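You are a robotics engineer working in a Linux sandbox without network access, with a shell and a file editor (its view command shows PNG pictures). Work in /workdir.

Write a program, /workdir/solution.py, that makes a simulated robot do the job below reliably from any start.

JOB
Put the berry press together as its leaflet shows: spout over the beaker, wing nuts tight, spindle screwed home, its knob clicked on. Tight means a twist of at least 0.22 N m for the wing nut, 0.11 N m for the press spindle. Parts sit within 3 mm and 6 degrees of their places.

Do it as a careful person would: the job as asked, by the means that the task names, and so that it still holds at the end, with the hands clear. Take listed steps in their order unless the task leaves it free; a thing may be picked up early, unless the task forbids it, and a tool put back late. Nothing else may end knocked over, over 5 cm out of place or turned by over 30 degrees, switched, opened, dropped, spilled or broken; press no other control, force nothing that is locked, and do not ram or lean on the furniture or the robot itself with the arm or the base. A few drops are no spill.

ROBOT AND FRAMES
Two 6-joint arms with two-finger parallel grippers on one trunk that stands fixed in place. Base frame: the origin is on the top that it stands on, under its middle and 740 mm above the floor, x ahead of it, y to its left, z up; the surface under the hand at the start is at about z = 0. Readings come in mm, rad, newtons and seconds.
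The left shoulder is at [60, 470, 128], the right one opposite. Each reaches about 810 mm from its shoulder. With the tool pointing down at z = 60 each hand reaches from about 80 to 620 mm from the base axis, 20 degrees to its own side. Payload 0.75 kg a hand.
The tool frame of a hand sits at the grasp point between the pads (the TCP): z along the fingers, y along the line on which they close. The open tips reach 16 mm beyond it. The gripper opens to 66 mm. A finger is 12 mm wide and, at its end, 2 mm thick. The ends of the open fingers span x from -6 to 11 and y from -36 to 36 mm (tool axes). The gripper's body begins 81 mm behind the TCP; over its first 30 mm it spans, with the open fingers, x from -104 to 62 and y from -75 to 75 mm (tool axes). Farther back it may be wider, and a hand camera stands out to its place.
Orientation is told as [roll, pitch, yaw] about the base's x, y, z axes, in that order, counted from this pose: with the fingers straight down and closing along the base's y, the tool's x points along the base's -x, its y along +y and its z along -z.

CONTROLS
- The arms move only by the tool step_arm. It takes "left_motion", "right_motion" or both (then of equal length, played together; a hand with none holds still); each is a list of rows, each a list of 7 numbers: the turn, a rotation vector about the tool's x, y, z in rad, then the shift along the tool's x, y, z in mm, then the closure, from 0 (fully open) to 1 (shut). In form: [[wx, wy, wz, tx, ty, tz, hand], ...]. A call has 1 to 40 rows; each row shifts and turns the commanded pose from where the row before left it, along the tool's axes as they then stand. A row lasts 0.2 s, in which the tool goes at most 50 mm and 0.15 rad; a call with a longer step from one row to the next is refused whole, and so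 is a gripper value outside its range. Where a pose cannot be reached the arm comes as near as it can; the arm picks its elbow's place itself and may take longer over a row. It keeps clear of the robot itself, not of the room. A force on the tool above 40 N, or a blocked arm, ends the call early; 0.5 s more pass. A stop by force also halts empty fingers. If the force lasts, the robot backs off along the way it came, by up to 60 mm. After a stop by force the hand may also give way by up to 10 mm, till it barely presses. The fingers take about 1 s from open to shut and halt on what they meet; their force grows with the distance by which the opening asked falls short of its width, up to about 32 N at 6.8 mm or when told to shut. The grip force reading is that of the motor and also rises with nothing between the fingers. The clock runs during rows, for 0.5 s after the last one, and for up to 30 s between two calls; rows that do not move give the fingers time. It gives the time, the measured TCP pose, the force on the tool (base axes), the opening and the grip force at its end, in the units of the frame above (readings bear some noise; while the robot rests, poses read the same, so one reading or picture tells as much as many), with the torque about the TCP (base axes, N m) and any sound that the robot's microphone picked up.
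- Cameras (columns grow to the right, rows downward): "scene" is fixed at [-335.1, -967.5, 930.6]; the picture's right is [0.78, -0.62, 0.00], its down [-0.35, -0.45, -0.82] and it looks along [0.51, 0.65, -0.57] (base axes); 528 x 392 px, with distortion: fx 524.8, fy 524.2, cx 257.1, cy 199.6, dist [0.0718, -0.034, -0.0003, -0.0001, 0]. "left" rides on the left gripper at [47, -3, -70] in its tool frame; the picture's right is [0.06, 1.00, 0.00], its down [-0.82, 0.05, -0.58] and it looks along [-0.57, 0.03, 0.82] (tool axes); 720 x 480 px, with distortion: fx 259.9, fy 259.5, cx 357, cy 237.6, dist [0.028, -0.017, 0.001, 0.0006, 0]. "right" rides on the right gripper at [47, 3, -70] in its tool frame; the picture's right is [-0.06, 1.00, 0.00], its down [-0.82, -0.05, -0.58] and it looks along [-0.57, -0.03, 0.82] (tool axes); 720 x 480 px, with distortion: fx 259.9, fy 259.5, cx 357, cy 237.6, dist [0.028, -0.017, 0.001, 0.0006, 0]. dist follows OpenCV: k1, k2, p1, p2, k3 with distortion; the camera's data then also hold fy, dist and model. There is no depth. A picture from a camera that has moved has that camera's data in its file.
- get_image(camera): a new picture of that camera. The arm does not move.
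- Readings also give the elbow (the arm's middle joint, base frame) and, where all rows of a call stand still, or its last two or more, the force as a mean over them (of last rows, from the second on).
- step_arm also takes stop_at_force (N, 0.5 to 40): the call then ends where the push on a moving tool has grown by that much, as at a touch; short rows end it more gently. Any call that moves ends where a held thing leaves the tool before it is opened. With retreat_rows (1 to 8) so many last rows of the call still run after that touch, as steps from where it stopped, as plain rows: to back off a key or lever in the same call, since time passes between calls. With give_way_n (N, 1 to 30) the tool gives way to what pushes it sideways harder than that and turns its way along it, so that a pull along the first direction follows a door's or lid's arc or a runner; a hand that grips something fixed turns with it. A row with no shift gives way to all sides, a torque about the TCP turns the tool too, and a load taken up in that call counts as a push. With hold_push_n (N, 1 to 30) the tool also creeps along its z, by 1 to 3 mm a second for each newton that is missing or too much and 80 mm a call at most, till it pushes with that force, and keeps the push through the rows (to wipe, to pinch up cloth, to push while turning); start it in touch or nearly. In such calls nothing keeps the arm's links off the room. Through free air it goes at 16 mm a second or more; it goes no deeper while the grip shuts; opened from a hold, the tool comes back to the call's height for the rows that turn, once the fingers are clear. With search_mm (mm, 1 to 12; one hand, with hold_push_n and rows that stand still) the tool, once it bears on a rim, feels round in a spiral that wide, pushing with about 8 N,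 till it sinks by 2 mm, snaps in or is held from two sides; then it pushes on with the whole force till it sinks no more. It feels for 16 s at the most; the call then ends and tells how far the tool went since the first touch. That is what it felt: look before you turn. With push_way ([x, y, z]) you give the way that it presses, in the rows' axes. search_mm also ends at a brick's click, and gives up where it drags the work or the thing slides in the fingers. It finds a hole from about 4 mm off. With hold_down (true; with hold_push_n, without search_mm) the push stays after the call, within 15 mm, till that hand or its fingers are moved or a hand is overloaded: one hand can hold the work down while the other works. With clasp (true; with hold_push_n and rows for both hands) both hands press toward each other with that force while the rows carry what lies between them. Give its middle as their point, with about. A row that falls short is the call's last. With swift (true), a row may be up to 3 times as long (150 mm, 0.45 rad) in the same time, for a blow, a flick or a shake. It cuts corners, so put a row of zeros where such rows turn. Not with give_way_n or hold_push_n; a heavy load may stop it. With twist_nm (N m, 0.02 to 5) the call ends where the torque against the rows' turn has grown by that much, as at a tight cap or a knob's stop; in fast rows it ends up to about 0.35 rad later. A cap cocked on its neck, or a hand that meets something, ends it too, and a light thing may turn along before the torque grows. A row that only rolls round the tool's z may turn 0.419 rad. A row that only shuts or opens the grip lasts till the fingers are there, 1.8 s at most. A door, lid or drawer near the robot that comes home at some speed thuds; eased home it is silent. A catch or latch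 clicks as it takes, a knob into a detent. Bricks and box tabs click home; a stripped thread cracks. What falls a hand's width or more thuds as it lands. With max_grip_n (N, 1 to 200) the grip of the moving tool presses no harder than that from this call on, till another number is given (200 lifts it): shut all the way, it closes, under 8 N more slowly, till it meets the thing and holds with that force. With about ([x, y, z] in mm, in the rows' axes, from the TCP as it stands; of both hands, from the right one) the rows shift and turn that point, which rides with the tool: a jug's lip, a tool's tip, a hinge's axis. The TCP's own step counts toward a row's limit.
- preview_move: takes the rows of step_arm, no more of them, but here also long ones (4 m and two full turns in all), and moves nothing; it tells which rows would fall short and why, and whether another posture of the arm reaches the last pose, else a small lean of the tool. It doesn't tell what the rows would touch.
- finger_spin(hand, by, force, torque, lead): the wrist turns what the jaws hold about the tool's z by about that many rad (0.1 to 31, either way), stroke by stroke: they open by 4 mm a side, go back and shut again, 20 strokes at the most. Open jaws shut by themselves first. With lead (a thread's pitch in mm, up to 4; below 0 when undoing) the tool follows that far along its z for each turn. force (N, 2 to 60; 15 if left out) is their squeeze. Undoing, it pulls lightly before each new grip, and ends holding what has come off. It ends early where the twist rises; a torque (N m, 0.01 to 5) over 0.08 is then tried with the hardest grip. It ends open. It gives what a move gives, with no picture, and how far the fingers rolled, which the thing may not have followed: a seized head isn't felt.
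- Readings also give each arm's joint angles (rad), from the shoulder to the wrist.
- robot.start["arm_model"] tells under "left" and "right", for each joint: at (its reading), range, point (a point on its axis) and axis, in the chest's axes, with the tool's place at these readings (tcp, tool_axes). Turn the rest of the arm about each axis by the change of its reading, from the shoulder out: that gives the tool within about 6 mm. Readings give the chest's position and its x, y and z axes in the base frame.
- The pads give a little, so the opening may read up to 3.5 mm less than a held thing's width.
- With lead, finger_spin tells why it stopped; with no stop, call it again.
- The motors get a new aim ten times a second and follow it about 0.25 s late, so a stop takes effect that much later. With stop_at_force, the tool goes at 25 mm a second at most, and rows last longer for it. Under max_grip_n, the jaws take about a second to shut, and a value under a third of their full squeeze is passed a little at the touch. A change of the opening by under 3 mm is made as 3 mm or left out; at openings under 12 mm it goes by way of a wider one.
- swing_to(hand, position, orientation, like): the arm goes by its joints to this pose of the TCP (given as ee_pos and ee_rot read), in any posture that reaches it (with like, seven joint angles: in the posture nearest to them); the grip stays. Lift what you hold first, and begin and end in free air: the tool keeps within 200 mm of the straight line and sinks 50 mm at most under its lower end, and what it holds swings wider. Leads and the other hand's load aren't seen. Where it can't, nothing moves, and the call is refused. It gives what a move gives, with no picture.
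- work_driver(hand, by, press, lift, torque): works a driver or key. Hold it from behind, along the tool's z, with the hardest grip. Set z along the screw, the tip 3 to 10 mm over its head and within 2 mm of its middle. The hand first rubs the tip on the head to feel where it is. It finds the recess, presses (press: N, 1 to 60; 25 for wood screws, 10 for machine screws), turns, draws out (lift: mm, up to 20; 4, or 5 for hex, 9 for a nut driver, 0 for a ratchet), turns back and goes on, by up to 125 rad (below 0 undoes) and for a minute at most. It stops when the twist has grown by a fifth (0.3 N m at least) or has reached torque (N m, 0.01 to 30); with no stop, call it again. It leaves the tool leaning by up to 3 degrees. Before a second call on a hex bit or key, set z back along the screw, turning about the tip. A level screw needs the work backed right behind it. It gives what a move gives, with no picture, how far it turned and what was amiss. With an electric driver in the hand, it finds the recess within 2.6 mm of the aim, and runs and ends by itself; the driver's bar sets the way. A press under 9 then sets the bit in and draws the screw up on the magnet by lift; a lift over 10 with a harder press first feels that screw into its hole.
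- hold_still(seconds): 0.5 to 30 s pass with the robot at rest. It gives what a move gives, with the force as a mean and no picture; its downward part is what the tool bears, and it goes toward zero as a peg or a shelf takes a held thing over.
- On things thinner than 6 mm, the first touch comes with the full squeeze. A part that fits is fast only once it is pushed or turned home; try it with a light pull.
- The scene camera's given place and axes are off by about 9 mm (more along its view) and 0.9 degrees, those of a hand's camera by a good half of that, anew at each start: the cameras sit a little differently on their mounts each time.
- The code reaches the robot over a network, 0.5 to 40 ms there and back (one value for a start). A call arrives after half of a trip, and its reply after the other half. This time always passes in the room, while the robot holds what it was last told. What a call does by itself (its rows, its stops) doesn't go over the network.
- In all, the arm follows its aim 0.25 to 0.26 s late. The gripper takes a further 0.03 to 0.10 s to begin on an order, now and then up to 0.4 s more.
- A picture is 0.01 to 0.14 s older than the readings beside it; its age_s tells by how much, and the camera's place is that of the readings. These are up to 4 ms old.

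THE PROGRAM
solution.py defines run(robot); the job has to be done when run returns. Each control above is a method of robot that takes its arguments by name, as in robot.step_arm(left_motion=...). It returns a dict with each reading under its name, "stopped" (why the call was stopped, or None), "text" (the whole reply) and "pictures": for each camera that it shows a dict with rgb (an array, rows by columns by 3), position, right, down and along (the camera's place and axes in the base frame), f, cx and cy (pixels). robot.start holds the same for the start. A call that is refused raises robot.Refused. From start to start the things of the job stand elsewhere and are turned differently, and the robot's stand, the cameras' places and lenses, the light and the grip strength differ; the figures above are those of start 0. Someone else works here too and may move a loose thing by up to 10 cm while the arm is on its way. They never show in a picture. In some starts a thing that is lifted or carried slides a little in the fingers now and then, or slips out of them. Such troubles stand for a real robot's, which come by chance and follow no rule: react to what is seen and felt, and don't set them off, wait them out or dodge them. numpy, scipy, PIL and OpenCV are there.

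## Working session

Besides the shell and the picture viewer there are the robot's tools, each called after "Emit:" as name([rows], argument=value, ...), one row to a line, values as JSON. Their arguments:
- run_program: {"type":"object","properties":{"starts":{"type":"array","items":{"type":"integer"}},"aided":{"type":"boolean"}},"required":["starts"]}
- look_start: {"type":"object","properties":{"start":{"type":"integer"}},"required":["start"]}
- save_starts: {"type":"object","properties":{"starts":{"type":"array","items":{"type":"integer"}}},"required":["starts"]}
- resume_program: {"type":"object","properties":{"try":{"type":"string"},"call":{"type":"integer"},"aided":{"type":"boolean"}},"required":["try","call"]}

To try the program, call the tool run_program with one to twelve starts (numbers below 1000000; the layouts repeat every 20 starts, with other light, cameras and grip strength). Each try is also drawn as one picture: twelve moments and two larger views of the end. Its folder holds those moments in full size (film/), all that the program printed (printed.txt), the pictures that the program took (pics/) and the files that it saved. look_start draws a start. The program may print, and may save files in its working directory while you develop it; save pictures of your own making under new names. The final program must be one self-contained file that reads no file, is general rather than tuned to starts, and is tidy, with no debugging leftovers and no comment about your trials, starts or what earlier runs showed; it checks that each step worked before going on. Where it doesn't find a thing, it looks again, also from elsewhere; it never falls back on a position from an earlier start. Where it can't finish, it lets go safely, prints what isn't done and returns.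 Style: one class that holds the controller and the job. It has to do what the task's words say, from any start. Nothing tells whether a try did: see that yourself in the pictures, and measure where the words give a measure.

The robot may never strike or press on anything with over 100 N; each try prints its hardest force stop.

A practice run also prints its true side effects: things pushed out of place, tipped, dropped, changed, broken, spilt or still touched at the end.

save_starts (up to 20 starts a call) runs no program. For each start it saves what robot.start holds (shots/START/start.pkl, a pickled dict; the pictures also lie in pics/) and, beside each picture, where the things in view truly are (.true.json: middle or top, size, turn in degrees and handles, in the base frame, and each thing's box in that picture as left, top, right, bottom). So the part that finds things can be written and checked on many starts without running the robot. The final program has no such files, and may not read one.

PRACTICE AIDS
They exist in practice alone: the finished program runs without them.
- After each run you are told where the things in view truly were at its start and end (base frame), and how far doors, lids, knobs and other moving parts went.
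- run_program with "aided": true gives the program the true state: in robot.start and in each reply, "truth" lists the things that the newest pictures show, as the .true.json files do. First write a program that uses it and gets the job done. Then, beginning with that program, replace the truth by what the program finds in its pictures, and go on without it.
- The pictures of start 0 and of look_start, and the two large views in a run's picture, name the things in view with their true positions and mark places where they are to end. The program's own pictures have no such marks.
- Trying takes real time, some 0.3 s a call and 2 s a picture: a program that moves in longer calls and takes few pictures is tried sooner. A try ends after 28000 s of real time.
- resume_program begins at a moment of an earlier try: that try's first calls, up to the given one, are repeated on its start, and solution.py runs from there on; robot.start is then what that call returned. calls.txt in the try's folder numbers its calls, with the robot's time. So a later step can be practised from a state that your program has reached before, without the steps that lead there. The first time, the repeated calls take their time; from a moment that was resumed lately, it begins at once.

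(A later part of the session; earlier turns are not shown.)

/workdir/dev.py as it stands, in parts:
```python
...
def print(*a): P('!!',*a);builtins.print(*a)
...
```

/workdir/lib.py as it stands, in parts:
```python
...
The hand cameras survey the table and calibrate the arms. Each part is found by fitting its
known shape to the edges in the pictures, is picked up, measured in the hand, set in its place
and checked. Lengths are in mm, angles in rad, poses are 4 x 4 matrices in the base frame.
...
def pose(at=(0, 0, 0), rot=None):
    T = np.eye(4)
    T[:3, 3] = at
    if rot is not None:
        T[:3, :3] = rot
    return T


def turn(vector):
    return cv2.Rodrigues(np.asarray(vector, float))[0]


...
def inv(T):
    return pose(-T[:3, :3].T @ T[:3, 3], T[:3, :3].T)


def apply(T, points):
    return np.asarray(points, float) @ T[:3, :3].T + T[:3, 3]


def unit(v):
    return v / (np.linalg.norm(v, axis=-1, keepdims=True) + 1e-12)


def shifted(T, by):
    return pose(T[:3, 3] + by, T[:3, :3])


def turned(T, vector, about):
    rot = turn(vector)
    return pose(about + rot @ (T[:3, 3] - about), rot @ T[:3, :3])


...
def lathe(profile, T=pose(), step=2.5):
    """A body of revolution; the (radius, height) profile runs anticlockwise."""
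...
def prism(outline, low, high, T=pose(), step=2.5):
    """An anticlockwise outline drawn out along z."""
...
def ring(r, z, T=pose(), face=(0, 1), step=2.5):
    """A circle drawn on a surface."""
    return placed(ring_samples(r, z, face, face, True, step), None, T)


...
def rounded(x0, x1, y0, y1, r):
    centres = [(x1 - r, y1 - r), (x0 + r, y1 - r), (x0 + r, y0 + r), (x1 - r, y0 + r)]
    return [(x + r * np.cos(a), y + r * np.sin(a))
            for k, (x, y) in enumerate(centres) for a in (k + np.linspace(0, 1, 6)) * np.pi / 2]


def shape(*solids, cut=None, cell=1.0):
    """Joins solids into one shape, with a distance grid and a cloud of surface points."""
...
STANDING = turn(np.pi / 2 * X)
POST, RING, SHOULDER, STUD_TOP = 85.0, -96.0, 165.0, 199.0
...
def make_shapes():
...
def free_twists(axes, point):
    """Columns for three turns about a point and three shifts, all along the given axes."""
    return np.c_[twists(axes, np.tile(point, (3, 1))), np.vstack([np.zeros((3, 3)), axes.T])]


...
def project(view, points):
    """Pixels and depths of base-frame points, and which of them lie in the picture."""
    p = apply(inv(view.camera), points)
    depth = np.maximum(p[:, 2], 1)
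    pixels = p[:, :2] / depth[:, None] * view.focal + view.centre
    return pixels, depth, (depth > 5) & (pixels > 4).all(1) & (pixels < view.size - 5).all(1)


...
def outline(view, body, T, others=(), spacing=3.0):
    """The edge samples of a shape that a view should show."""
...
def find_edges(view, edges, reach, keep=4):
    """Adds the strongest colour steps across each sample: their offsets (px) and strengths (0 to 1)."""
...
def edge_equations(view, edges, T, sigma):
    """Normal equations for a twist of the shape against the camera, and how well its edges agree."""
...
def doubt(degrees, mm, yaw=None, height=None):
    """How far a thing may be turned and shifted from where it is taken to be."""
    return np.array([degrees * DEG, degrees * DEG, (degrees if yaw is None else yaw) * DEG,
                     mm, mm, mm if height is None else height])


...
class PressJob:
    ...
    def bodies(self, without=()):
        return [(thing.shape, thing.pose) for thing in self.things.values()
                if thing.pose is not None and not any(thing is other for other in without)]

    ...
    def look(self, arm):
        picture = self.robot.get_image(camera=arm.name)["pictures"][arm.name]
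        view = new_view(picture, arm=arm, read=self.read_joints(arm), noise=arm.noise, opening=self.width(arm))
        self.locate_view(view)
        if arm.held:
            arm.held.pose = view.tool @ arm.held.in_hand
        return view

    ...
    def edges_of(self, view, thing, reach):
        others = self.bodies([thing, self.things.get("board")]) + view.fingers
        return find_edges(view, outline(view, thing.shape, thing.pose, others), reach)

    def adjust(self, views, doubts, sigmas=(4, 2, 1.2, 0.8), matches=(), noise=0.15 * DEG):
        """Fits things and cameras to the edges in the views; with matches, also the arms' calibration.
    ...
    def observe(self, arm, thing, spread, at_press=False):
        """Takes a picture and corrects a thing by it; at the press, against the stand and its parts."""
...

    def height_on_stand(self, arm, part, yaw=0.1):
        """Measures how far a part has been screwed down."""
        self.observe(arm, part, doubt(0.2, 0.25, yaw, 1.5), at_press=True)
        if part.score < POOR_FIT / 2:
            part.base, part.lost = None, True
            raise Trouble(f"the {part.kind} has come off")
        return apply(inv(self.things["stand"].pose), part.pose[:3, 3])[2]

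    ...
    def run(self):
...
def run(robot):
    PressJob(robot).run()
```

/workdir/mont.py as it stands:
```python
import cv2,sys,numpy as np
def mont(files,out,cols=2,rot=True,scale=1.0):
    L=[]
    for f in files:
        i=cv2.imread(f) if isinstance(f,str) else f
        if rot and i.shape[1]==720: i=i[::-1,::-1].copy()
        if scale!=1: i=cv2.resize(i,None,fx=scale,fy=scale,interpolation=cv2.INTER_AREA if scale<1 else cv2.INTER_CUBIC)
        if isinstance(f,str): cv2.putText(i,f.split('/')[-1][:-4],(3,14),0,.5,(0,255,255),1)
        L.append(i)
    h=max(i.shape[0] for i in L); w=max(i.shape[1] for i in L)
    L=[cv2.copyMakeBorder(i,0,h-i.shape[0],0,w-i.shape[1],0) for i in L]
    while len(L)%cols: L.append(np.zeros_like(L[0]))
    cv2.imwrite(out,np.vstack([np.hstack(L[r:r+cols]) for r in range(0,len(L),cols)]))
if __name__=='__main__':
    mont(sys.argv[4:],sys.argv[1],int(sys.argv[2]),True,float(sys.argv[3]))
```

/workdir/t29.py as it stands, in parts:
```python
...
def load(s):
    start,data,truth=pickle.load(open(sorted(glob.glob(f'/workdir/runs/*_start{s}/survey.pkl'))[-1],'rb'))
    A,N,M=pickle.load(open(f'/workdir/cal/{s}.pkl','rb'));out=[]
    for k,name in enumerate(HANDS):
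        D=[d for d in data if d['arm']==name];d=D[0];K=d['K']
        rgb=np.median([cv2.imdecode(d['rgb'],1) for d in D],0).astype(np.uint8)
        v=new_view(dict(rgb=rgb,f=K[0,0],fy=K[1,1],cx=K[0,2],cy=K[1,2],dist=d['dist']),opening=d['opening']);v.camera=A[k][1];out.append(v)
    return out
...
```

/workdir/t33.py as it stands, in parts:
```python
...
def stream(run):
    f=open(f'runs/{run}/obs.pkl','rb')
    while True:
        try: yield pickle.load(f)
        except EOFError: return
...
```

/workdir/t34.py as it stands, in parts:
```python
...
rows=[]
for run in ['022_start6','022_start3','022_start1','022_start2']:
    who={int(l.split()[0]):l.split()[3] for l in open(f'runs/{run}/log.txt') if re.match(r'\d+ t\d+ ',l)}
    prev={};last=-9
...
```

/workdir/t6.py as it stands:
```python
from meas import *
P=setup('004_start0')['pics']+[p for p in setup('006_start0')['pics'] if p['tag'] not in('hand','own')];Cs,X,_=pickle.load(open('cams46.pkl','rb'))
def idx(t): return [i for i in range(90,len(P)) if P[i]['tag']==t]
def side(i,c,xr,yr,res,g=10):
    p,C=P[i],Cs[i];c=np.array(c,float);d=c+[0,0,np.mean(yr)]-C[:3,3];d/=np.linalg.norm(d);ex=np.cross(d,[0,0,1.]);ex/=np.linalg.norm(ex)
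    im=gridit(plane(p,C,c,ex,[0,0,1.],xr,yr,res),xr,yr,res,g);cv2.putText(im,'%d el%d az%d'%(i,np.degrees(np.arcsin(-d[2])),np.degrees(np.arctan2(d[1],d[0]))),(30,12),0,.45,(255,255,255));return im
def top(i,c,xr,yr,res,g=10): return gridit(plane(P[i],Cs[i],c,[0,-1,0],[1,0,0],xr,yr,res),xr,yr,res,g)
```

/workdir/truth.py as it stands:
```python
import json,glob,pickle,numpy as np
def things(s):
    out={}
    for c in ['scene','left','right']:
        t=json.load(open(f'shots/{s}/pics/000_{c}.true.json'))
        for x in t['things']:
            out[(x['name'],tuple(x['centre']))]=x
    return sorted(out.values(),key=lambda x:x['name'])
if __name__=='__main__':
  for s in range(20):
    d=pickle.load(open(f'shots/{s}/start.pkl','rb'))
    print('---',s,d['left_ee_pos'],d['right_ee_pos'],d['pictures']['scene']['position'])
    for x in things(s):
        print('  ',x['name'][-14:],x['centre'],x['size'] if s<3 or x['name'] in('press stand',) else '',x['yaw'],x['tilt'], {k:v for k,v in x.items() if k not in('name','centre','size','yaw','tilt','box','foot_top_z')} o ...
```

```bash
cd /workdir && cat > t37.py <<'E'
from lib import *
from truth import things
S=make_shapes()
for t in things(1): print(t['name'],t.get('size'),t['tilt'],t['centre'])
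for k,s in S.items(): print(k,(s.high-s.low).round(1))
import json,glob
for s in (6,1,3,2):
    j=json.load(open(sorted(glob.glob(f'runs/022_start{s}/pics/*right.json'))[0]));print({k:j[k] for k in j if k in('f','fy','cx','cy','dist')})
E
python3 t37.py; cat fitgeo.py | head -60
```

```text
berry press board [700.0, 300.0, 9.0] 0 [332.0, -14.0, 5.0]
berry press leaflet [420.0, 193.0, 265.0] 0 [610.0, 280.0, 133.0]
cross bar [206.0, 30.0, 22.0] 0 [319.0, -250.0, 20.0]
drain disc [76.0, 76.0, 24.0] 0 [209.0, 161.0, 21.0]
juice beaker [50.0, 49.0, 41.0] 0 [259.0, 326.0, 30.0]
juice pan [116.0, 146.0, 21.0] 0 [385.0, 183.0, 20.0]
press spindle [30.0, 30.0, 90.0] 0 [415.0, 301.0, 58.0]
press stand [210.0, 200.0, 199.0] 0 [327.0, -14.0, 109.0]
pressing plate [75.0, 75.0, 62.0] 0 [454.0, -325.0, 40.0]
spindle block [55.0, 55.0, 30.0] 0 [415.0, 301.0, 24.0]
spindle knob [56.0, 56.0, 23.0] 0 [238.0, -346.0, 21.0]
stave basket [92.0, 92.0, 70.0] 0 [414.0, -196.0, 44.0]
wing nut [40.0, 16.0, 22.0] 90 [200.0, -145.0, 17.0]
wing nut [40.0, 16.0, 22.0] 90 [204.0, -239.0, 17.0]
board [300. 700.   9.]
leaflet [193. 420. 265.]
stand [208.4 199.6 199. ]
pan [116. 146.  21.]
nut [39.4 16.  22. ]
block [54.8 54.8 30. ]
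beaker [50.  50.  41.4]
disc [75. 75. 24.]
basket [91. 91. 70.]
plate [74.6 74.6 62. ]
bar [206.   29.6  22. ]
spindle [29. 29. 90.]
knob [55.6 55.6 20.9]
finger [49.  34.  92.5]
palm [166. 152. 125.]
robot [ 310. 1144.  700.]
{'f': 259.9, 'cx': 357.0, 'cy': 237.6, 'fy': 259.5, 'dist': [0.028, -0.017, 0.001, 0.0006, 0]}
{'f': 259.9, 'cx': 357.0, 'cy': 237.6, 'fy': 259.5, 'dist': [0.028, -0.017, 0.001, 0.0006, 0]}
{'f': 259.9, 'cx': 357.0, 'cy': 237.6, 'fy': 259.5, 'dist': [0.028, -0.017, 0.001, 0.0006, 0]}
{'f': 259.9, 'cx': 357.0, 'cy': 237.6, 'fy': 259.5, 'dist': [0.028, -0.017, 0.001, 0.0006, 0]}
import t6,pickle,sys
from shapes_fit import *
from mont import mont
np.set_printoptions(precision=2,suppress=True,linewidth=170)
V=[Record(rgb=p['rgb'],contrast=contrast_image(p['rgb']),K=np.array([[p['f'],0,p['cx']],[0,p['fy'],p['cy']],[0,0,1]]),dist=p['dist'],camera=C,c0=C,mask=p['mask'],tag=p['tag'],p=p) for p,C in zip(t6.P,t6.Cs)]
for p in t6.P: del p['F']
def up(x,y,yaw=-90,z=9): return pose([x+1.5,y,z],turn(yaw*DEG*Z))
PO=dict(board=up(347,-73,z=0),stand=up(375,-73),beaker=up(240,273),pan=up(422,122),disc=up(256,135),basket=up(422,-258),plate=up(479,-420),bar=up(325,-308),knob=up(232,-306),block=up(441,239))
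R=turn(126*DEG*Z)@turn(X*np.pi/2);PO['nut']=pose(np.array([206.5,-89,17])-11*R[:,2],R)
R=turn(7*DEG*Z)@turn(-X*80*DEG);PO['spindle']=pose(np.array([350.5,249,21])-45*R[:,2],R)
import os
if os.path.exists('geo.pkl') and 'fresh' not in sys.argv:
    P2,PO,cams=pickle.load(open('geo.pkl','rb'))
    for n in PAR:
        if n not in sys.argv: PAR[n].update({k:v for k,v in P2[n].items() if k in PAR[n]})
    for v,c in zip(V,cams): v.camera=c
P0={n:dict(p) for n,p in PAR.items()}
def build(n):
    L,cut,cell=solids(n,PAR[n]);b=shape(*L,cut=cut,cell=cell);allS=np.vstack([s.samples for s in L])
    key={tuple(r):i for i,r in enumerate(allS)};ix=np.array([key[tuple(r)] for r in b.samples]);D=[]
    for k in PAR[n]:
        for e in(1e-5,-1e-5):
            S=np.vstack([s.samples for s in solids(n,{**PAR[n],k:PAR[n][k]+e})[0]])
            if len(S)==len(allS): D.append((S[ix,:3]-allS[ix,:3])/e);break
        else: D.append(np.zeros((len(ix),3)))
    b.D=np.array(D);return b
def out(v,n,B):
    e=outline(v,B[n],PO[n],[(B[m],PO[m]) for m in B if m!=n and m!='board']);ok=~v.mask[e.pixels[:,1].astype(int),e.pixels[:,0].astype(int)]
    return Record(**{k:a[ok] for k,a in vars(e).items()})
def overlay(v,B,names,c,half,size=400):
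    u,d,_=project(v,np.array([c]));s=size/(2*half*260/d[0]);M=np.array([[s,0,size/2-s*u[0,0]],[0,s,size/2-s*u[0,1]]])
    im=cv2.warpAffine(v.rgb[...,::-1],M,(size,size),flags=cv2.INTER_CUBIC)
    for n in names:
        for x in out(v,n,B).pixels@M[:,:2].T+M[:,2]: cv2.circle(im,(int(x[0]*16),int(x[1]*16)),14,(0,255,0),-1,cv2.LINE_AA,4)
    return im
if __name__=='__main__':
  for sig in eval(sys.argv[1]):
    B={n:build(n) for n in PAR};off={};N=6*len(V)
    for n in PAR: off[n]=N;N+=6+len(PAR[n])
    H=np.zeros((N,N));g=np.zeros(N);ag={n:[] for n in PAR};TW=[]
    for i,v in enumerate(V):
        A=v.p['A'];_,ax,pt=A.chain(v.p['q']);Jc=twists(ax,pt);TW.append(Jc)
        w=turn_vector(v.camera@inv(v.c0));dq=np.linalg.solve(Jc,np.r_[w,(v.camera@inv(v.c0))[:3,3]])
        H[6*i:6*i+6,6*i:6*i+6]+=np.eye(6)/.0015**2;g[6*i:6*i+6]-=dq/.0015**2
        for n in PAR:
            d=np.linalg.norm(v.camera[:3,3]-apply(PO[n],B[n].middle))
            if d>330+B[n].radius: continue
            e=out(v,n,B)
            if len(e.pixels)<10: continue
            find_edges(v,e,int(2*sig+2));T=PO[n]
            pts=apply(T,e.local);depth=project(v,pts)[1];likely=e.strength**2*np.exp(-.5*(e.offsets/sig)**2);tot=likely.sum(1);err=(likely*e.offsets).sum(1)/(tot+1e-9)
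            w=e.weight*tot/(tot+.12)*np.minimum(1,(170/depth)**2);p=apply(inv(v.camera),pts)
            sl=(np.c_[e.normals,-(e.normals*p[:,:2]).sum(1)/depth]*(260/depth)[:,None])@v.camera[:3,:3].T;J=np.c_[np.cross(pts,sl),sl]
            Jf=np.c_[-J@Jc,J@free_twists(np.eye(3),T[:3,3]),np.einsum('kni,ni->nk',B[n].D[:,e.index],sl@T[:3,:3])]
            ix=np.r_[6*i:6*i+6,off[n]:off[n]+6+len(PAR[n])];H[np.ix_(ix,ix)]+=Jf.T@(w[:,None]*Jf);g[ix]+=Jf.T@(w*err)
            ag[n].append((e.strength*np.exp(-.5*(e.offsets/.9)**2)).max(1).mean())
    for n in PAR:
        o=off[n];free=n in('nut','spindle');s=np.r_[[.1,.1,.1,5,5,5] if free else [1e-5,1e-5,.01 if n in('board','stand','pan','bar','block') else 1e-5,5,5,1e-3],[.4]*len(PAR[n])]
        if n=='board': s[6:9]=1e-3
        if n=='nut': s[6+list(PAR[n]).index('z4')]=1e-3
```

```bash
cd /workdir && cat > replay.py <<'E'
"""Offline replay of observes from a dev run."""
import pickle,json,glob,sys,os,re,time,numpy as np,cv2
from lib import *
np.set_printoptions(precision=1,suppress=True,linewidth=220)
TN={'board':'board','leaflet':'leaflet','stand':'press stand','beaker':'beaker','pan':'pan','disc':'disc','basket':'basket','plate':'plate','bar':'cross bar','nut':'wing nut','spindle':'press spindle','knob':'knob','block':'block'}
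def stream(run):
    f=open(f'runs/{run}/obs.pkl','rb')
    while True:
        try: yield pickle.load(f)
        except EOFError: return
_pics={}
def picture(run,n):
    if run not in _pics:
        calls=[int(l.split()[0]) for l in open(f'runs/{run}/replies.txt') if l.split()[1]=='get_image']
        files=sorted(glob.glob(f'runs/{run}/pics/*.json'));files=[f for f in files if 'true' not in f]
        files=files[len(files)-len(calls):];_pics[run]=dict(zip(calls,files))
    f=_pics[run][n];p=json.load(open(f));p['rgb']=cv2.imread(f[:-5]+'.png')[...,::-1].copy();return p
SH=None
class Fake:
    def __init__(s,p): s.p=p
    def get_image(s,camera): return {'pictures':{camera:s.p}}
def restore(run,rec,cls=PressJob):
    global SH
    SH=SH or make_shapes()
    n,snap,an,tn,spread,ap,truth=rec
    job=cls.__new__(cls);vars(job).update(pickle.loads(snap));job.shapes=SH;job.matches=[];job.robot=Fake(picture(run,n))
    for t in job.things.values(): t.shape=SH[t.kind]
    return job,[a for a in job.arms if a.name==an][0],job.things[tn]
def centre(th): return apply(th.pose,{'stand':[0,-30,99.5],'pan':[0,-15,10.5],'knob':[0,0,11.5]}.get(th.kind,th.shape.middle))
def true(th,truth):
    T=[t for t in truth or [] if t['name'].endswith(TN[th.kind])]
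    return min(T,key=lambda t:np.linalg.norm(centre(th)-t['centre'])) if T else None
def who(run): return {int(l.split()[0]):l.split()[3] for l in open(f'runs/{run}/log.txt') if re.match(r'\d+ t\d+ ',l)}
def draw(job,view,things,zoom=1):
    im=cv2.resize(view.rgb[...,::-1],None,fx=zoom,fy=zoom,interpolation=cv2.INTER_CUBIC)
    for th in things:
        if th.pose is None: continue
        e=job.edges_of(view,th,3)
        if not len(e.local): continue
        for x,a in zip((e.pixels+.5)*zoom-.5,edge_equations(view,e,th.pose,1)[2]): cv2.circle(im,(int(x[0]*16),int(x[1]*16)),14,(0,255,0) if a>.4 else (255,0,255),-1,cv2.LINE_AA,4)
    return im
E
cat > t38.py <<'E'
from replay import *
from multiprocessing import Pool
def one(run):
    W=who(run);out=[];k=0
    for rec in stream(run):
        w=W.get(rec[0],'')
        if not ('height_on' in w): continue
        k+=1
        if k%5: continue
        job,arm,th=restore(run,rec)
        try: v=job.observe(arm,th,rec[4],True)
        except Trouble: continue
        st=job.things['stand'];s=f'{run[-1]} {rec[0]} {th.kind:7s}'
        u=true(st,rec[6]);eye=v.camera[:3,3]
        for p in [st]+[p for p in job.things.values() if p.base]:
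            keep={t.name:t.pose.copy() for t in job.things.values()};c0=centre(st);base=p.base;p.base=None
            job.adjust([v],[(p,doubt(.05,4,1))],(2,1.2,.8,.8),noise=1e-6);p.base=base
            t=true(p,rec[6])
            if t and u and p.evidence>50:
                e=centre(p)-c0-np.subtract(t['centre'],u['centre']);d=centre(p)-eye
                s+=f" {p.kind[:3]} {e@unit(d):+.1f}/{np.linalg.norm(d):.0f}"
            for t in job.things.values(): t.pose=keep[t.name]
        out.append(s)
    return out
if __name__=='__main__':
    for o in Pool(2).map(one,['022_start6','022_start3','022_start1']): print('\n'.join(o))
E
ls runs/022_start6/pics | head -5; OMP_NUM_THREADS=1 python3 t38.py
```

```text
000_left.json
000_left.png
000_right.json
000_right.png
000_scene.json
6 237 nut     sta -0.7/197 bar -0.4/126 bas +0.8/199 nut -2.2/104
6 272 nut     sta -0.3/198 bar -0.2/127 bas +1.4/200 nut -2.2/104
6 307 nut     sta +0.0/222 bar -0.3/166 bas -0.0/224 bea +1.6/290 pan +0.3/246 nut -3.5/101
6 395 nut     sta -0.5/236 bar -0.3/171 bas +0.9/229 pan +0.3/256 nut -3.4/104
6 430 nut     sta -0.2/240 bar -0.3/175 bas +0.6/233 pan -1.0/259 nut -3.3/110
6 466 nut     sta +0.1/245 bar -1.5/190 bas +0.7/244 bea +2.4/315 pan -0.8/265 nut +0.0/256 nut -2.2/116
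6 531 spindle sta -1.1/216 bar -0.4/149 bas -1.5/220 pan -0.1/246 pla -3.3/199 nut +0.3/158 nut -1.5/155 spi -1.9/117
6 561 spindle sta -0.8/209 bar -0.0/142 bas -0.2/214 pan +0.2/239 pla -4.0/190 nut -1.4/150 nut -0.2/151 spi -1.7/116
6 591 spindle sta -0.4/206 bar +0.3/139 bas +0.4/211 pan +0.2/235 pla -1.4/189 nut -1.1/131 spi -0.1/117
3 235 nut     sta -1.2/197 bar -0.1/131 bas +0.9/202 pan -2.3/224 pla +2.7/185 nut -2.0/112
3 270 nut     sta +0.3/200 bar -0.1/132 bas +1.0/203 pan -1.7/225 pla +3.7/187 nut -2.7/114
3 307 nut     sta +0.3/231 bar -0.4/178 bas +1.1/234 bea +1.6/297 pan -0.2/254 nut -2.9/110
3 368 nut     sta +0.0/215 bar -0.4/146 bas -0.4/206 pan -0.1/235 nut -1.8/88
3 403 nut     sta -0.2/222 bar -0.3/154 bas -0.6/214 pan -0.4/241 nut -3.4/95
3 439 nut     sta -0.2/202 bar -0.0/129 bas -0.9/191 pan -1.5/220 pla +0.7/175 nut -2.7/89
3 474 nut     sta -0.0/208 bar -0.2/135 bas -0.7/199 pan -1.9/227 pla +1.2/182 nut -4.3/92
3 509 nut     sta +0.0/214 bar -0.0/141 bas +0.2/205 pan -0.5/233 pla +2.2/189 nut -3.3/98
3 541 nut     sta +0.1/205 bar -0.1/133 bas -0.3/195 pan -0.6/224 pla +1.5/180 nut -4.2/87
3 627 spindle sta -0.4/222 bar -0.6/157 bas +0.1/228 pan -0.8/251 nut -1.2/160 nut -0.8/169 spi -0.5/127
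3 657 spindle sta +0.0/213 bar +0.0/149 bas -0.1/219 pan -0.5/242 nut -0.7/152 nut -0.2/162 spi -0.6/123
3 687 spindle sta +0.0/211 bar +0.1/148 bas -0.4/217 pan -0.5/240 nut -0.2/151 nut +0.6/163 spi -0.4/126
1 451 nut     sta -2.0/180 bar -1.2/113 bas -0.7/182 nut -1.6/87
1 486 nut     sta -0.3/183 bar -0.4/116 bas +0.9/185 pan -5.9/204 nut -2.1/90
1 526 nut     sta -0.6/183 bar +0.1/116 bas +1.1/186 pan -5.4/205 nut -2.8/91
1 587 nut     sta +0.1/223 bar -0.6/156 bas -0.3/216 pan -1.4/241 nut -2.4/91
1 622 nut     sta -0.1/219 bar -0.9/153 bas -0.5/211 pan -1.6/236 nut -3.4/89
1 657 nut     sta -0.1/223 bar -0.6/157 bas -0.7/216 pan -1.6/241 nut -2.8/97
1 693 nut     sta +0.0/202 bar -0.3/129 bas -1.1/192 pan -0.5/221 nut -2.4/89
1 751 spindle sta +0.7/213 bar -2.4/135 bas -0.5/209 bea -0.5/293 pan -1.1/236 pla -3.9/186 nut -1.6/173 spi -2.6/105
1 781 spindle sta +0.7/207 bar -2.3/129 bas -0.3/202 bea -0.5/288 pan -1.3/229 pla -3.8/180 nut -0.4/170 spi -2.3/104
1 811 spindle sta +0.1/195 bar -1.3/124 bas -0.6/195 bea +1.4/273 pan -2.5/219 pla +1.8/179 nut -0.7/167 spi -1.4/103
```

```bash
cd /workdir && cat > t39.py <<'E'
from replay import *
tiles=[]
for run,ns in (('022_start6',(237,430,324,185)),('022_start3',(474,541)),('022_start1',(486,622))):
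    for rec in stream(run):
        if rec[0] not in ns: continue
        job,arm,th=restore(run,rec);v=job.observe(arm,th,rec[4],rec[5])
        job.adjust([v],[(th,doubt(2,4,3))],(2,1.2,.8,.8),noise=1e-6)
        z=4;im=draw(job,v,[th],z);u=project(v,[centre(th)])[0][0]*z
        M=np.array([[1,0,270-u[0]],[0,1,270-u[1]]]);tiles.append(cv2.warpAffine(im,M,(540,540)))
cv2.imwrite('v/a.png',np.vstack([np.hstack(tiles[:4]),np.hstack(tiles[4:8])]))
E
OMP_NUM_THREADS=1 python3 t39.py
```

```text
(no output)
```

View /workdir/v/a.png

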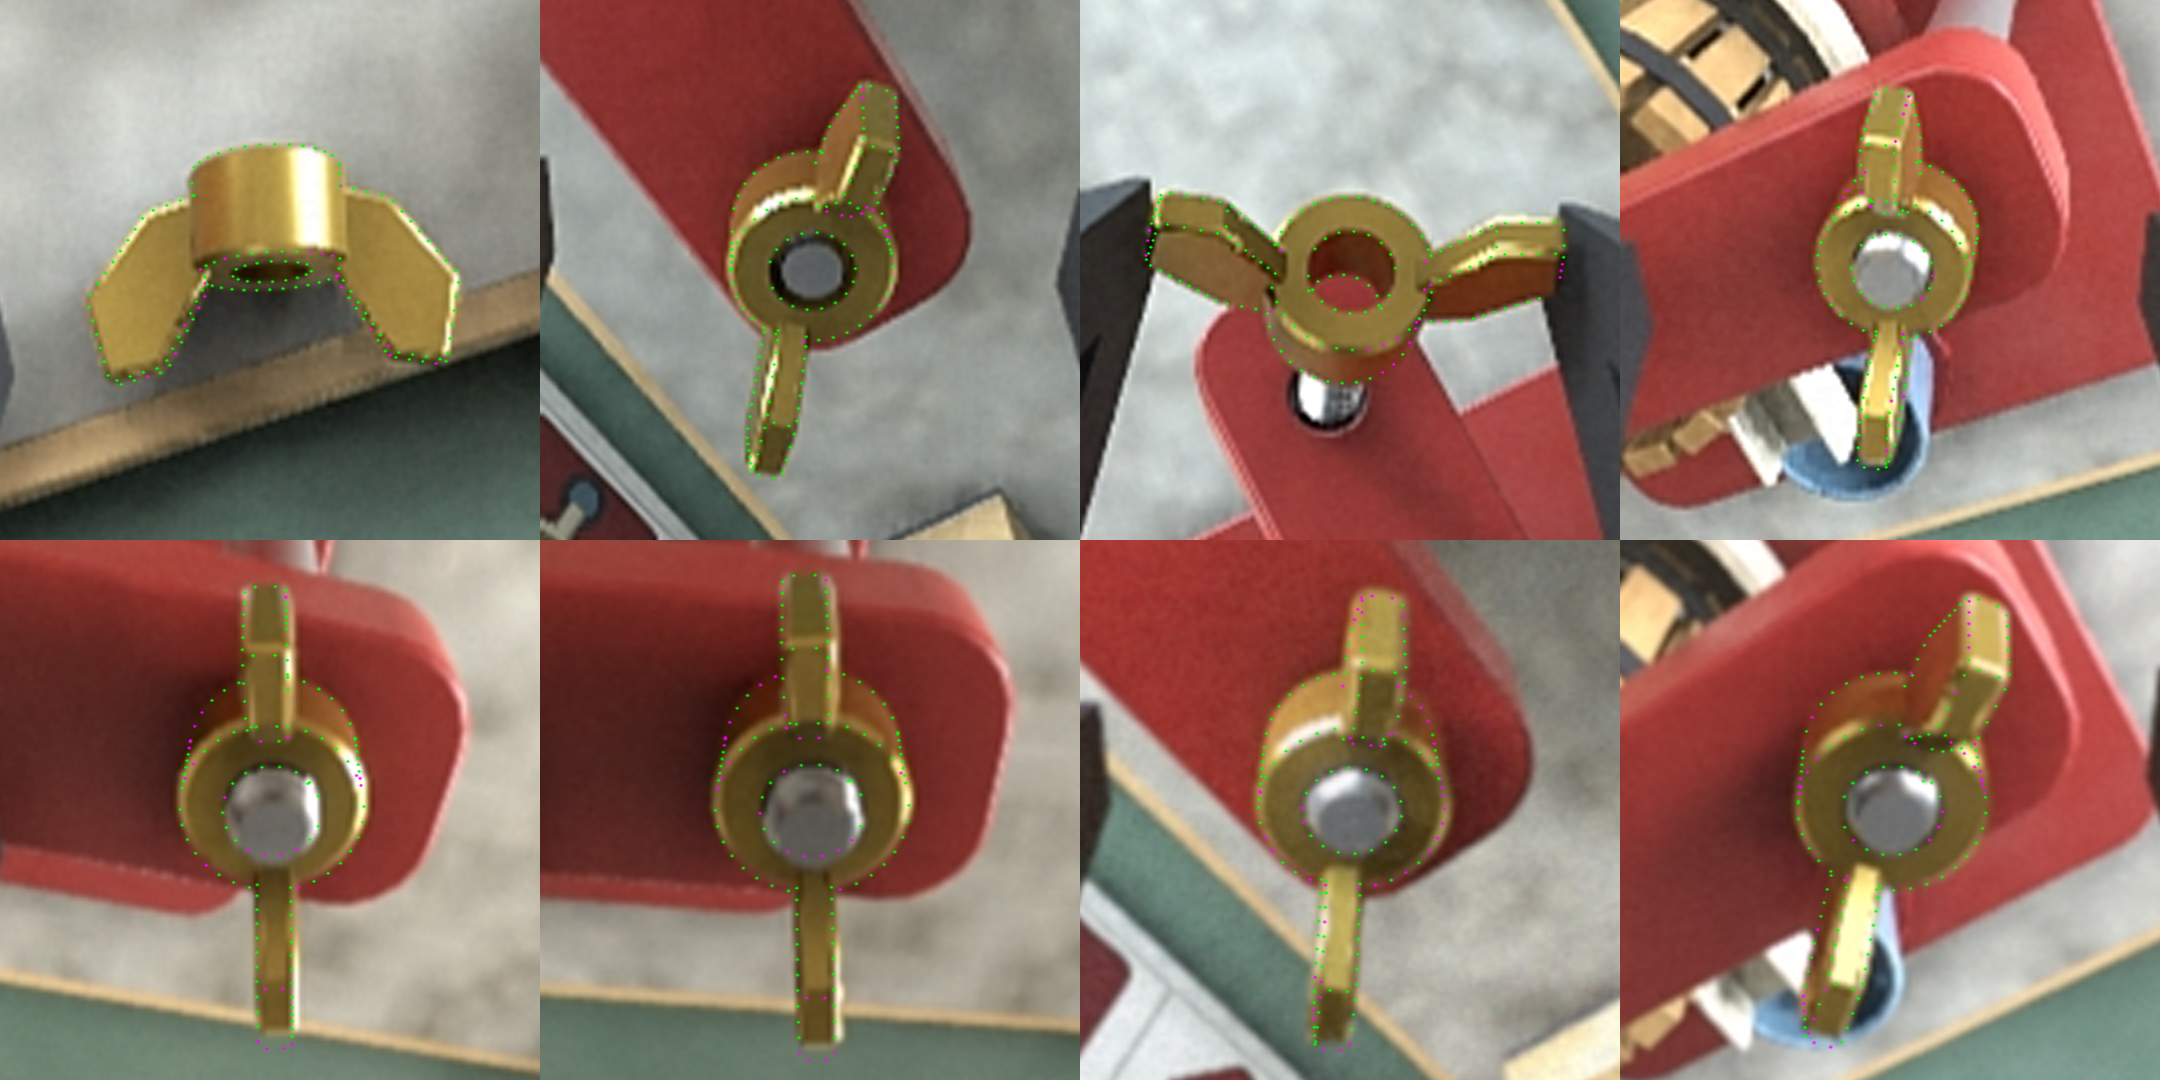

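```bash
cd /workdir && cat > refit.py <<'E'
from replay import *
from scipy.spatial import cKDTree
np.set_printoptions(precision=2,suppress=True,linewidth=220)
def nut(p):
    wing=[(7,p['a']),(p['b'],p['c']),(p['d'],p['e']),(p['f'],p['g']),(p['h'],p['i']),(7.1,p['j'])]
    return [lathe([(p['bore'],0),(p['r'],0),(p['r'],p['hh']),(p['bore'],p['hh'])],step=1.5),*[prism(wing,-p['t'],p['t'],pose(rot=turn(a*Z)@STANDING),1.5) for a in (0,np.pi)]],.5
def spindle(p):
    return [lathe([(0,0),(3.7,0),(p['r0'],1),(p['r0'],19),(p['r1'],21.3),(p['r1'],p['z1']),(p['rc'],p['z1']),(p['rc'],p['z2']),(p['r2'],p['z2']),(p['r2'],p['z3']),(p['r3'],90),(0,90)],step=2)],.7
def knob(p):
    return [lathe([(0,0),(p['r0'],0),(p['r1'],p['z1']),(p['r1'],p['z2']),(p['r2'],p['z3']),(0,23)])],1
def bar(p):
    return [prism(rounded(-p['L'],p['L'],-p['w'],p['w'],p['c']),0,p['h']),lathe([(0,18),(p['r'],18),(p['r'],p['hb']),(0,p['hb'])]),ring(p['ri'],p['hb']),*[ring(p['rh'],p['h'],pose(x*X)) for x in(-POST,POST)]],1
P=dict(nut=dict(a=2.3,b=12.9,c=4.1,d=19.7,e=13.1,f=17.7,g=22,h=12,i=20.7,j=12.2,bore=4.3,r=8,hh=11,t=1.5),
 spindle=dict(r0=4.7,r1=5.6,z1=58.3,rc=14.5,z2=75.3,r2=4.9,z3=88.5,r3=3.4),knob=dict(r0=25,r1=27.8,z1=5.3,z2=15.5,r2=25.7,z3=20.9),
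 bar=dict(L=103,w=14.8,c=10.4,h=18,r=12.7,hb=22,ri=6.5,rh=5))
kind=sys.argv[1];every=int(sys.argv[2]);par=P[kind];p0=dict(par);make=globals()[kind]
def build():
    L,cell=make(par);b=shape(*L,cell=cell);allS=np.vstack([s.samples for s in L]);key={tuple(r):i for i,r in enumerate(allS)};ix=np.array([key[tuple(r)] for r in b.samples]);D=[]
    for k in par:
        for e in(1e-5,-1e-5):
            S=np.vstack([s.samples for s in make({**par,k:par[k]+e})[0]])
            if len(S)==len(allS): D.append((S[ix,:3]-allS[ix,:3])/e);break
        else: D.append(np.zeros((len(ix),3)))
    b.D=np.array(D);b.tree=cKDTree(b.samples[:,:3]);return b
items=[]
for run in sys.argv[3:]:
    k=0
    for rec in stream(run):
        if kind not in rec[3]: continue
        k+=1
        if k%every: continue
        job,arm,th=restore(run,rec)
        try: v=job.observe(arm,th,rec[4],rec[5])
        except Trouble: continue
        if th.score<.4: continue
        st=job.things['stand'];t,u=true(th,rec[6]),true(st,rec[6])
        pin=centre(st)+np.subtract(t['centre'],u['centre']) if rec[5] and t and u and st.evidence>80 else None
        v.hue=v.edges=v.rgb=None
        items.append(Record(v=v,T=th.pose,pin=pin,others=job.bodies([th,job.things['board']])+v.fingers,run=run,mid=apply(inv(th.pose),centre(th)),held=arm.held is th))
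print(len(items),'views',sum(i.pin is not None for i in items),'pinned')
def equations(it,B,sig):
    v=it.v;e=find_edges(v,outline(v,B,it.T,it.others),int(2*sig+2));pts=apply(it.T,e.local);depth=project(v,pts)[1]
    likely=e.strength**2*np.exp(-.5*(e.offsets/sig)**2);tot=likely.sum(1);err=(likely*e.offsets).sum(1)/(tot+1e-9);w=e.weight*tot/(tot+.12);p=apply(inv(v.camera),pts)
    sl=(np.c_[e.normals,-(e.normals*p[:,:2]).sum(1)/depth]*(260/depth)[:,None])@v.camera[:3,:3].T
    J=np.c_[np.c_[np.cross(pts,sl),sl]@free_twists(np.eye(3),apply(it.T,it.mid)),np.einsum('kni,ni->nk',B.D[:,B.tree.query(e.local)[1]],sl@it.T[:3,:3])]
    return J.T@(w[:,None]*J),J.T@(w*err),(e.strength*np.exp(-.5*(e.offsets/.9)**2)).max(1).mean()
def free_errors(B):
    out={}
    for it in items:
        if it.pin is None: continue
        T=it.T
        for sig in(1.2,.8,.8,.8):
            H,g,_=equations(it,B,sig);x=np.linalg.solve(H[:6,:6]+np.diag([800,800,800,.05,.05,.05]),g[:6]);c=apply(it.T,it.mid);it.T=shifted(turned(it.T,x[:3],c),x[3:])
        c=apply(it.T,it.mid);out.setdefault((it.run[-1],it.held),[]).append((c-it.pin)@unit(c-it.v.camera[:3,3]));it.T=T
    return {k:f'{np.mean(x):.1f}~{np.std(x):.1f}' for k,x in out.items()}
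print(free_errors(build()))
for sig in(1.2,1.2,1,1,.8,.8,.8,.8,.8,.8):
    B=build();n=len(par);S=np.eye(n)/.3**2;r=-np.array([par[k]-p0[k] for k in par])/.3**2;back=[];ag=[]
    for it in items:
        H,g,a=equations(it,B,sig);ag.append(a);H[:6,:6]+=np.diag([800,800,800,.05,.05,.05])
        if it.pin is not None:
            c=apply(it.T,it.mid);d=unit(c-it.v.camera[:3,3]);H[3:6,3:6]+=np.outer(d,d)*20;g[3:6]+=d*((it.pin-c)@d)*20
        A=np.linalg.inv(H[:6,:6]);S+=H[6:,6:]-H[6:,:6]@A@H[:6,6:];r+=g[6:]-H[6:,:6]@A@g[:6];back.append((A,H[:6,6:],g[:6]))
    dp=np.linalg.solve(S,r)
    for k,x in zip(par,dp): par[k]+=x
    for it,(A,C,g) in zip(items,back): x=A@(g-C@dp);it.T=shifted(turned(it.T,x[:3],apply(it.T,it.mid)),x[3:])
    print(round(np.mean(ag),3),end=' ')
print({k:round(float(x),2) for k,x in par.items()});print(free_errors(build()))
E
R="022_start6 022_start3 022_start1 022_start2"; export OMP_NUM_THREADS=1; (python3 refit.py nut 3 $R > v/r1.txt; python3 refit.py knob 1 $R >> v/r1.txt) & (python3 refit.py spindle 1 $R > v/r2.txt; python3 refit.py bar 1 $R >> v/r2.txt); wait; cat v/r1.txt v/r2.txt
```

```text
80 views 57 pinned
{('6', False): '-3.2~0.9', ('6', True): '-0.6~0.6', ('3', True): '0.4~0.5', ('3', False): '-3.0~0.9', ('1', False): '-2.6~0.9', ('1', True): '-1.1~0.1', ('2', False): '-3.8~2.1'}
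0.6 0.609 0.609 0.616 0.614 0.617 0.618 0.622 0.62 0.621 {'a': 2.19, 'b': 13.0, 'c': 4.21, 'd': 20.23, 'e': 12.85, 'f': 17.99, 'g': 21.66, 'h': 12.3, 'i': 20.81, 'j': 11.81, 'bore': 4.29, 'r': 8.3, 'hh': 10.98, 't': 1.69}
{('6', False): '-0.6~0.8', ('6', True): '1.0~0.4', ('3', True): '1.8~0.4', ('3', False): '-0.2~0.8', ('1', False): '-0.2~0.7', ('1', True): '0.5~0.0', ('2', False): '-1.3~1.4'}
44 views 3 pinned
{('6', False): '-1.6~0.0', ('3', False): '-1.4~0.0', ('1', False): '-1.7~0.0'}
0.522 0.552 0.567 0.58 0.567 0.574 0.579 0.585 0.586 0.588 {'r0': 24.81, 'r1': 28.37, 'z1': 4.33, 'z2': 14.92, 'r2': 26.35, 'z3': 19.79}
{('6', False): '0.1~0.0', ('3', False): '0.4~0.0', ('1', False): '-0.2~0.0'}
86 views 57 pinned
{('6', True): '-2.6~0.4', ('6', False): '-1.7~0.5', ('3', True): '-0.6~0.4', ('3', False): '-0.6~0.5', ('1', False): '-2.3~0.4'}
0.527 0.528 0.528 0.53 0.531 0.534 0.536 0.536 0.537 0.538 {'r0': 4.69, 'r1': 5.68, 'z1': 58.57, 'rc': 14.85, 'z2': 75.4, 'r2': 5.04, 'z3': 88.02, 'r3': 3.68}
{('6', True): '-0.8~0.4', ('6', False): '0.3~0.5', ('3', True): '0.5~0.5', ('3', False): '1.1~0.3', ('1', False): '-0.9~0.3'}
98 views 70 pinned
{('6', True): '-1.5~0.3', ('6', False): '-1.0~0.0', ('3', False): '-1.8~0.1', ('1', True): '-2.4~0.3', ('1', False): '-2.2~0.0', ('2', True): '-0.4~0.2', ('2', False): '-1.5~0.1'}
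0.679 0.684 0.687 0.692 0.693 0.697 0.699 0.701 0.701 0.702 {'L': 101.96, 'w': 14.77, 'c': 10.47, 'h': 20.27, 'r': 12.97, 'hb': 22.81, 'ri': 6.68, 'rh': 5.12}
{('6', True): '0.6~0.3', ('6', False): '0.6~0.1', ('3', False): '0.1~0.1', ('1', True): '-0.2~0.4', ('1', False): '0.2~0.1', ('2', True): '0.3~0.3', ('2', False): '0.5~0.1'}
```

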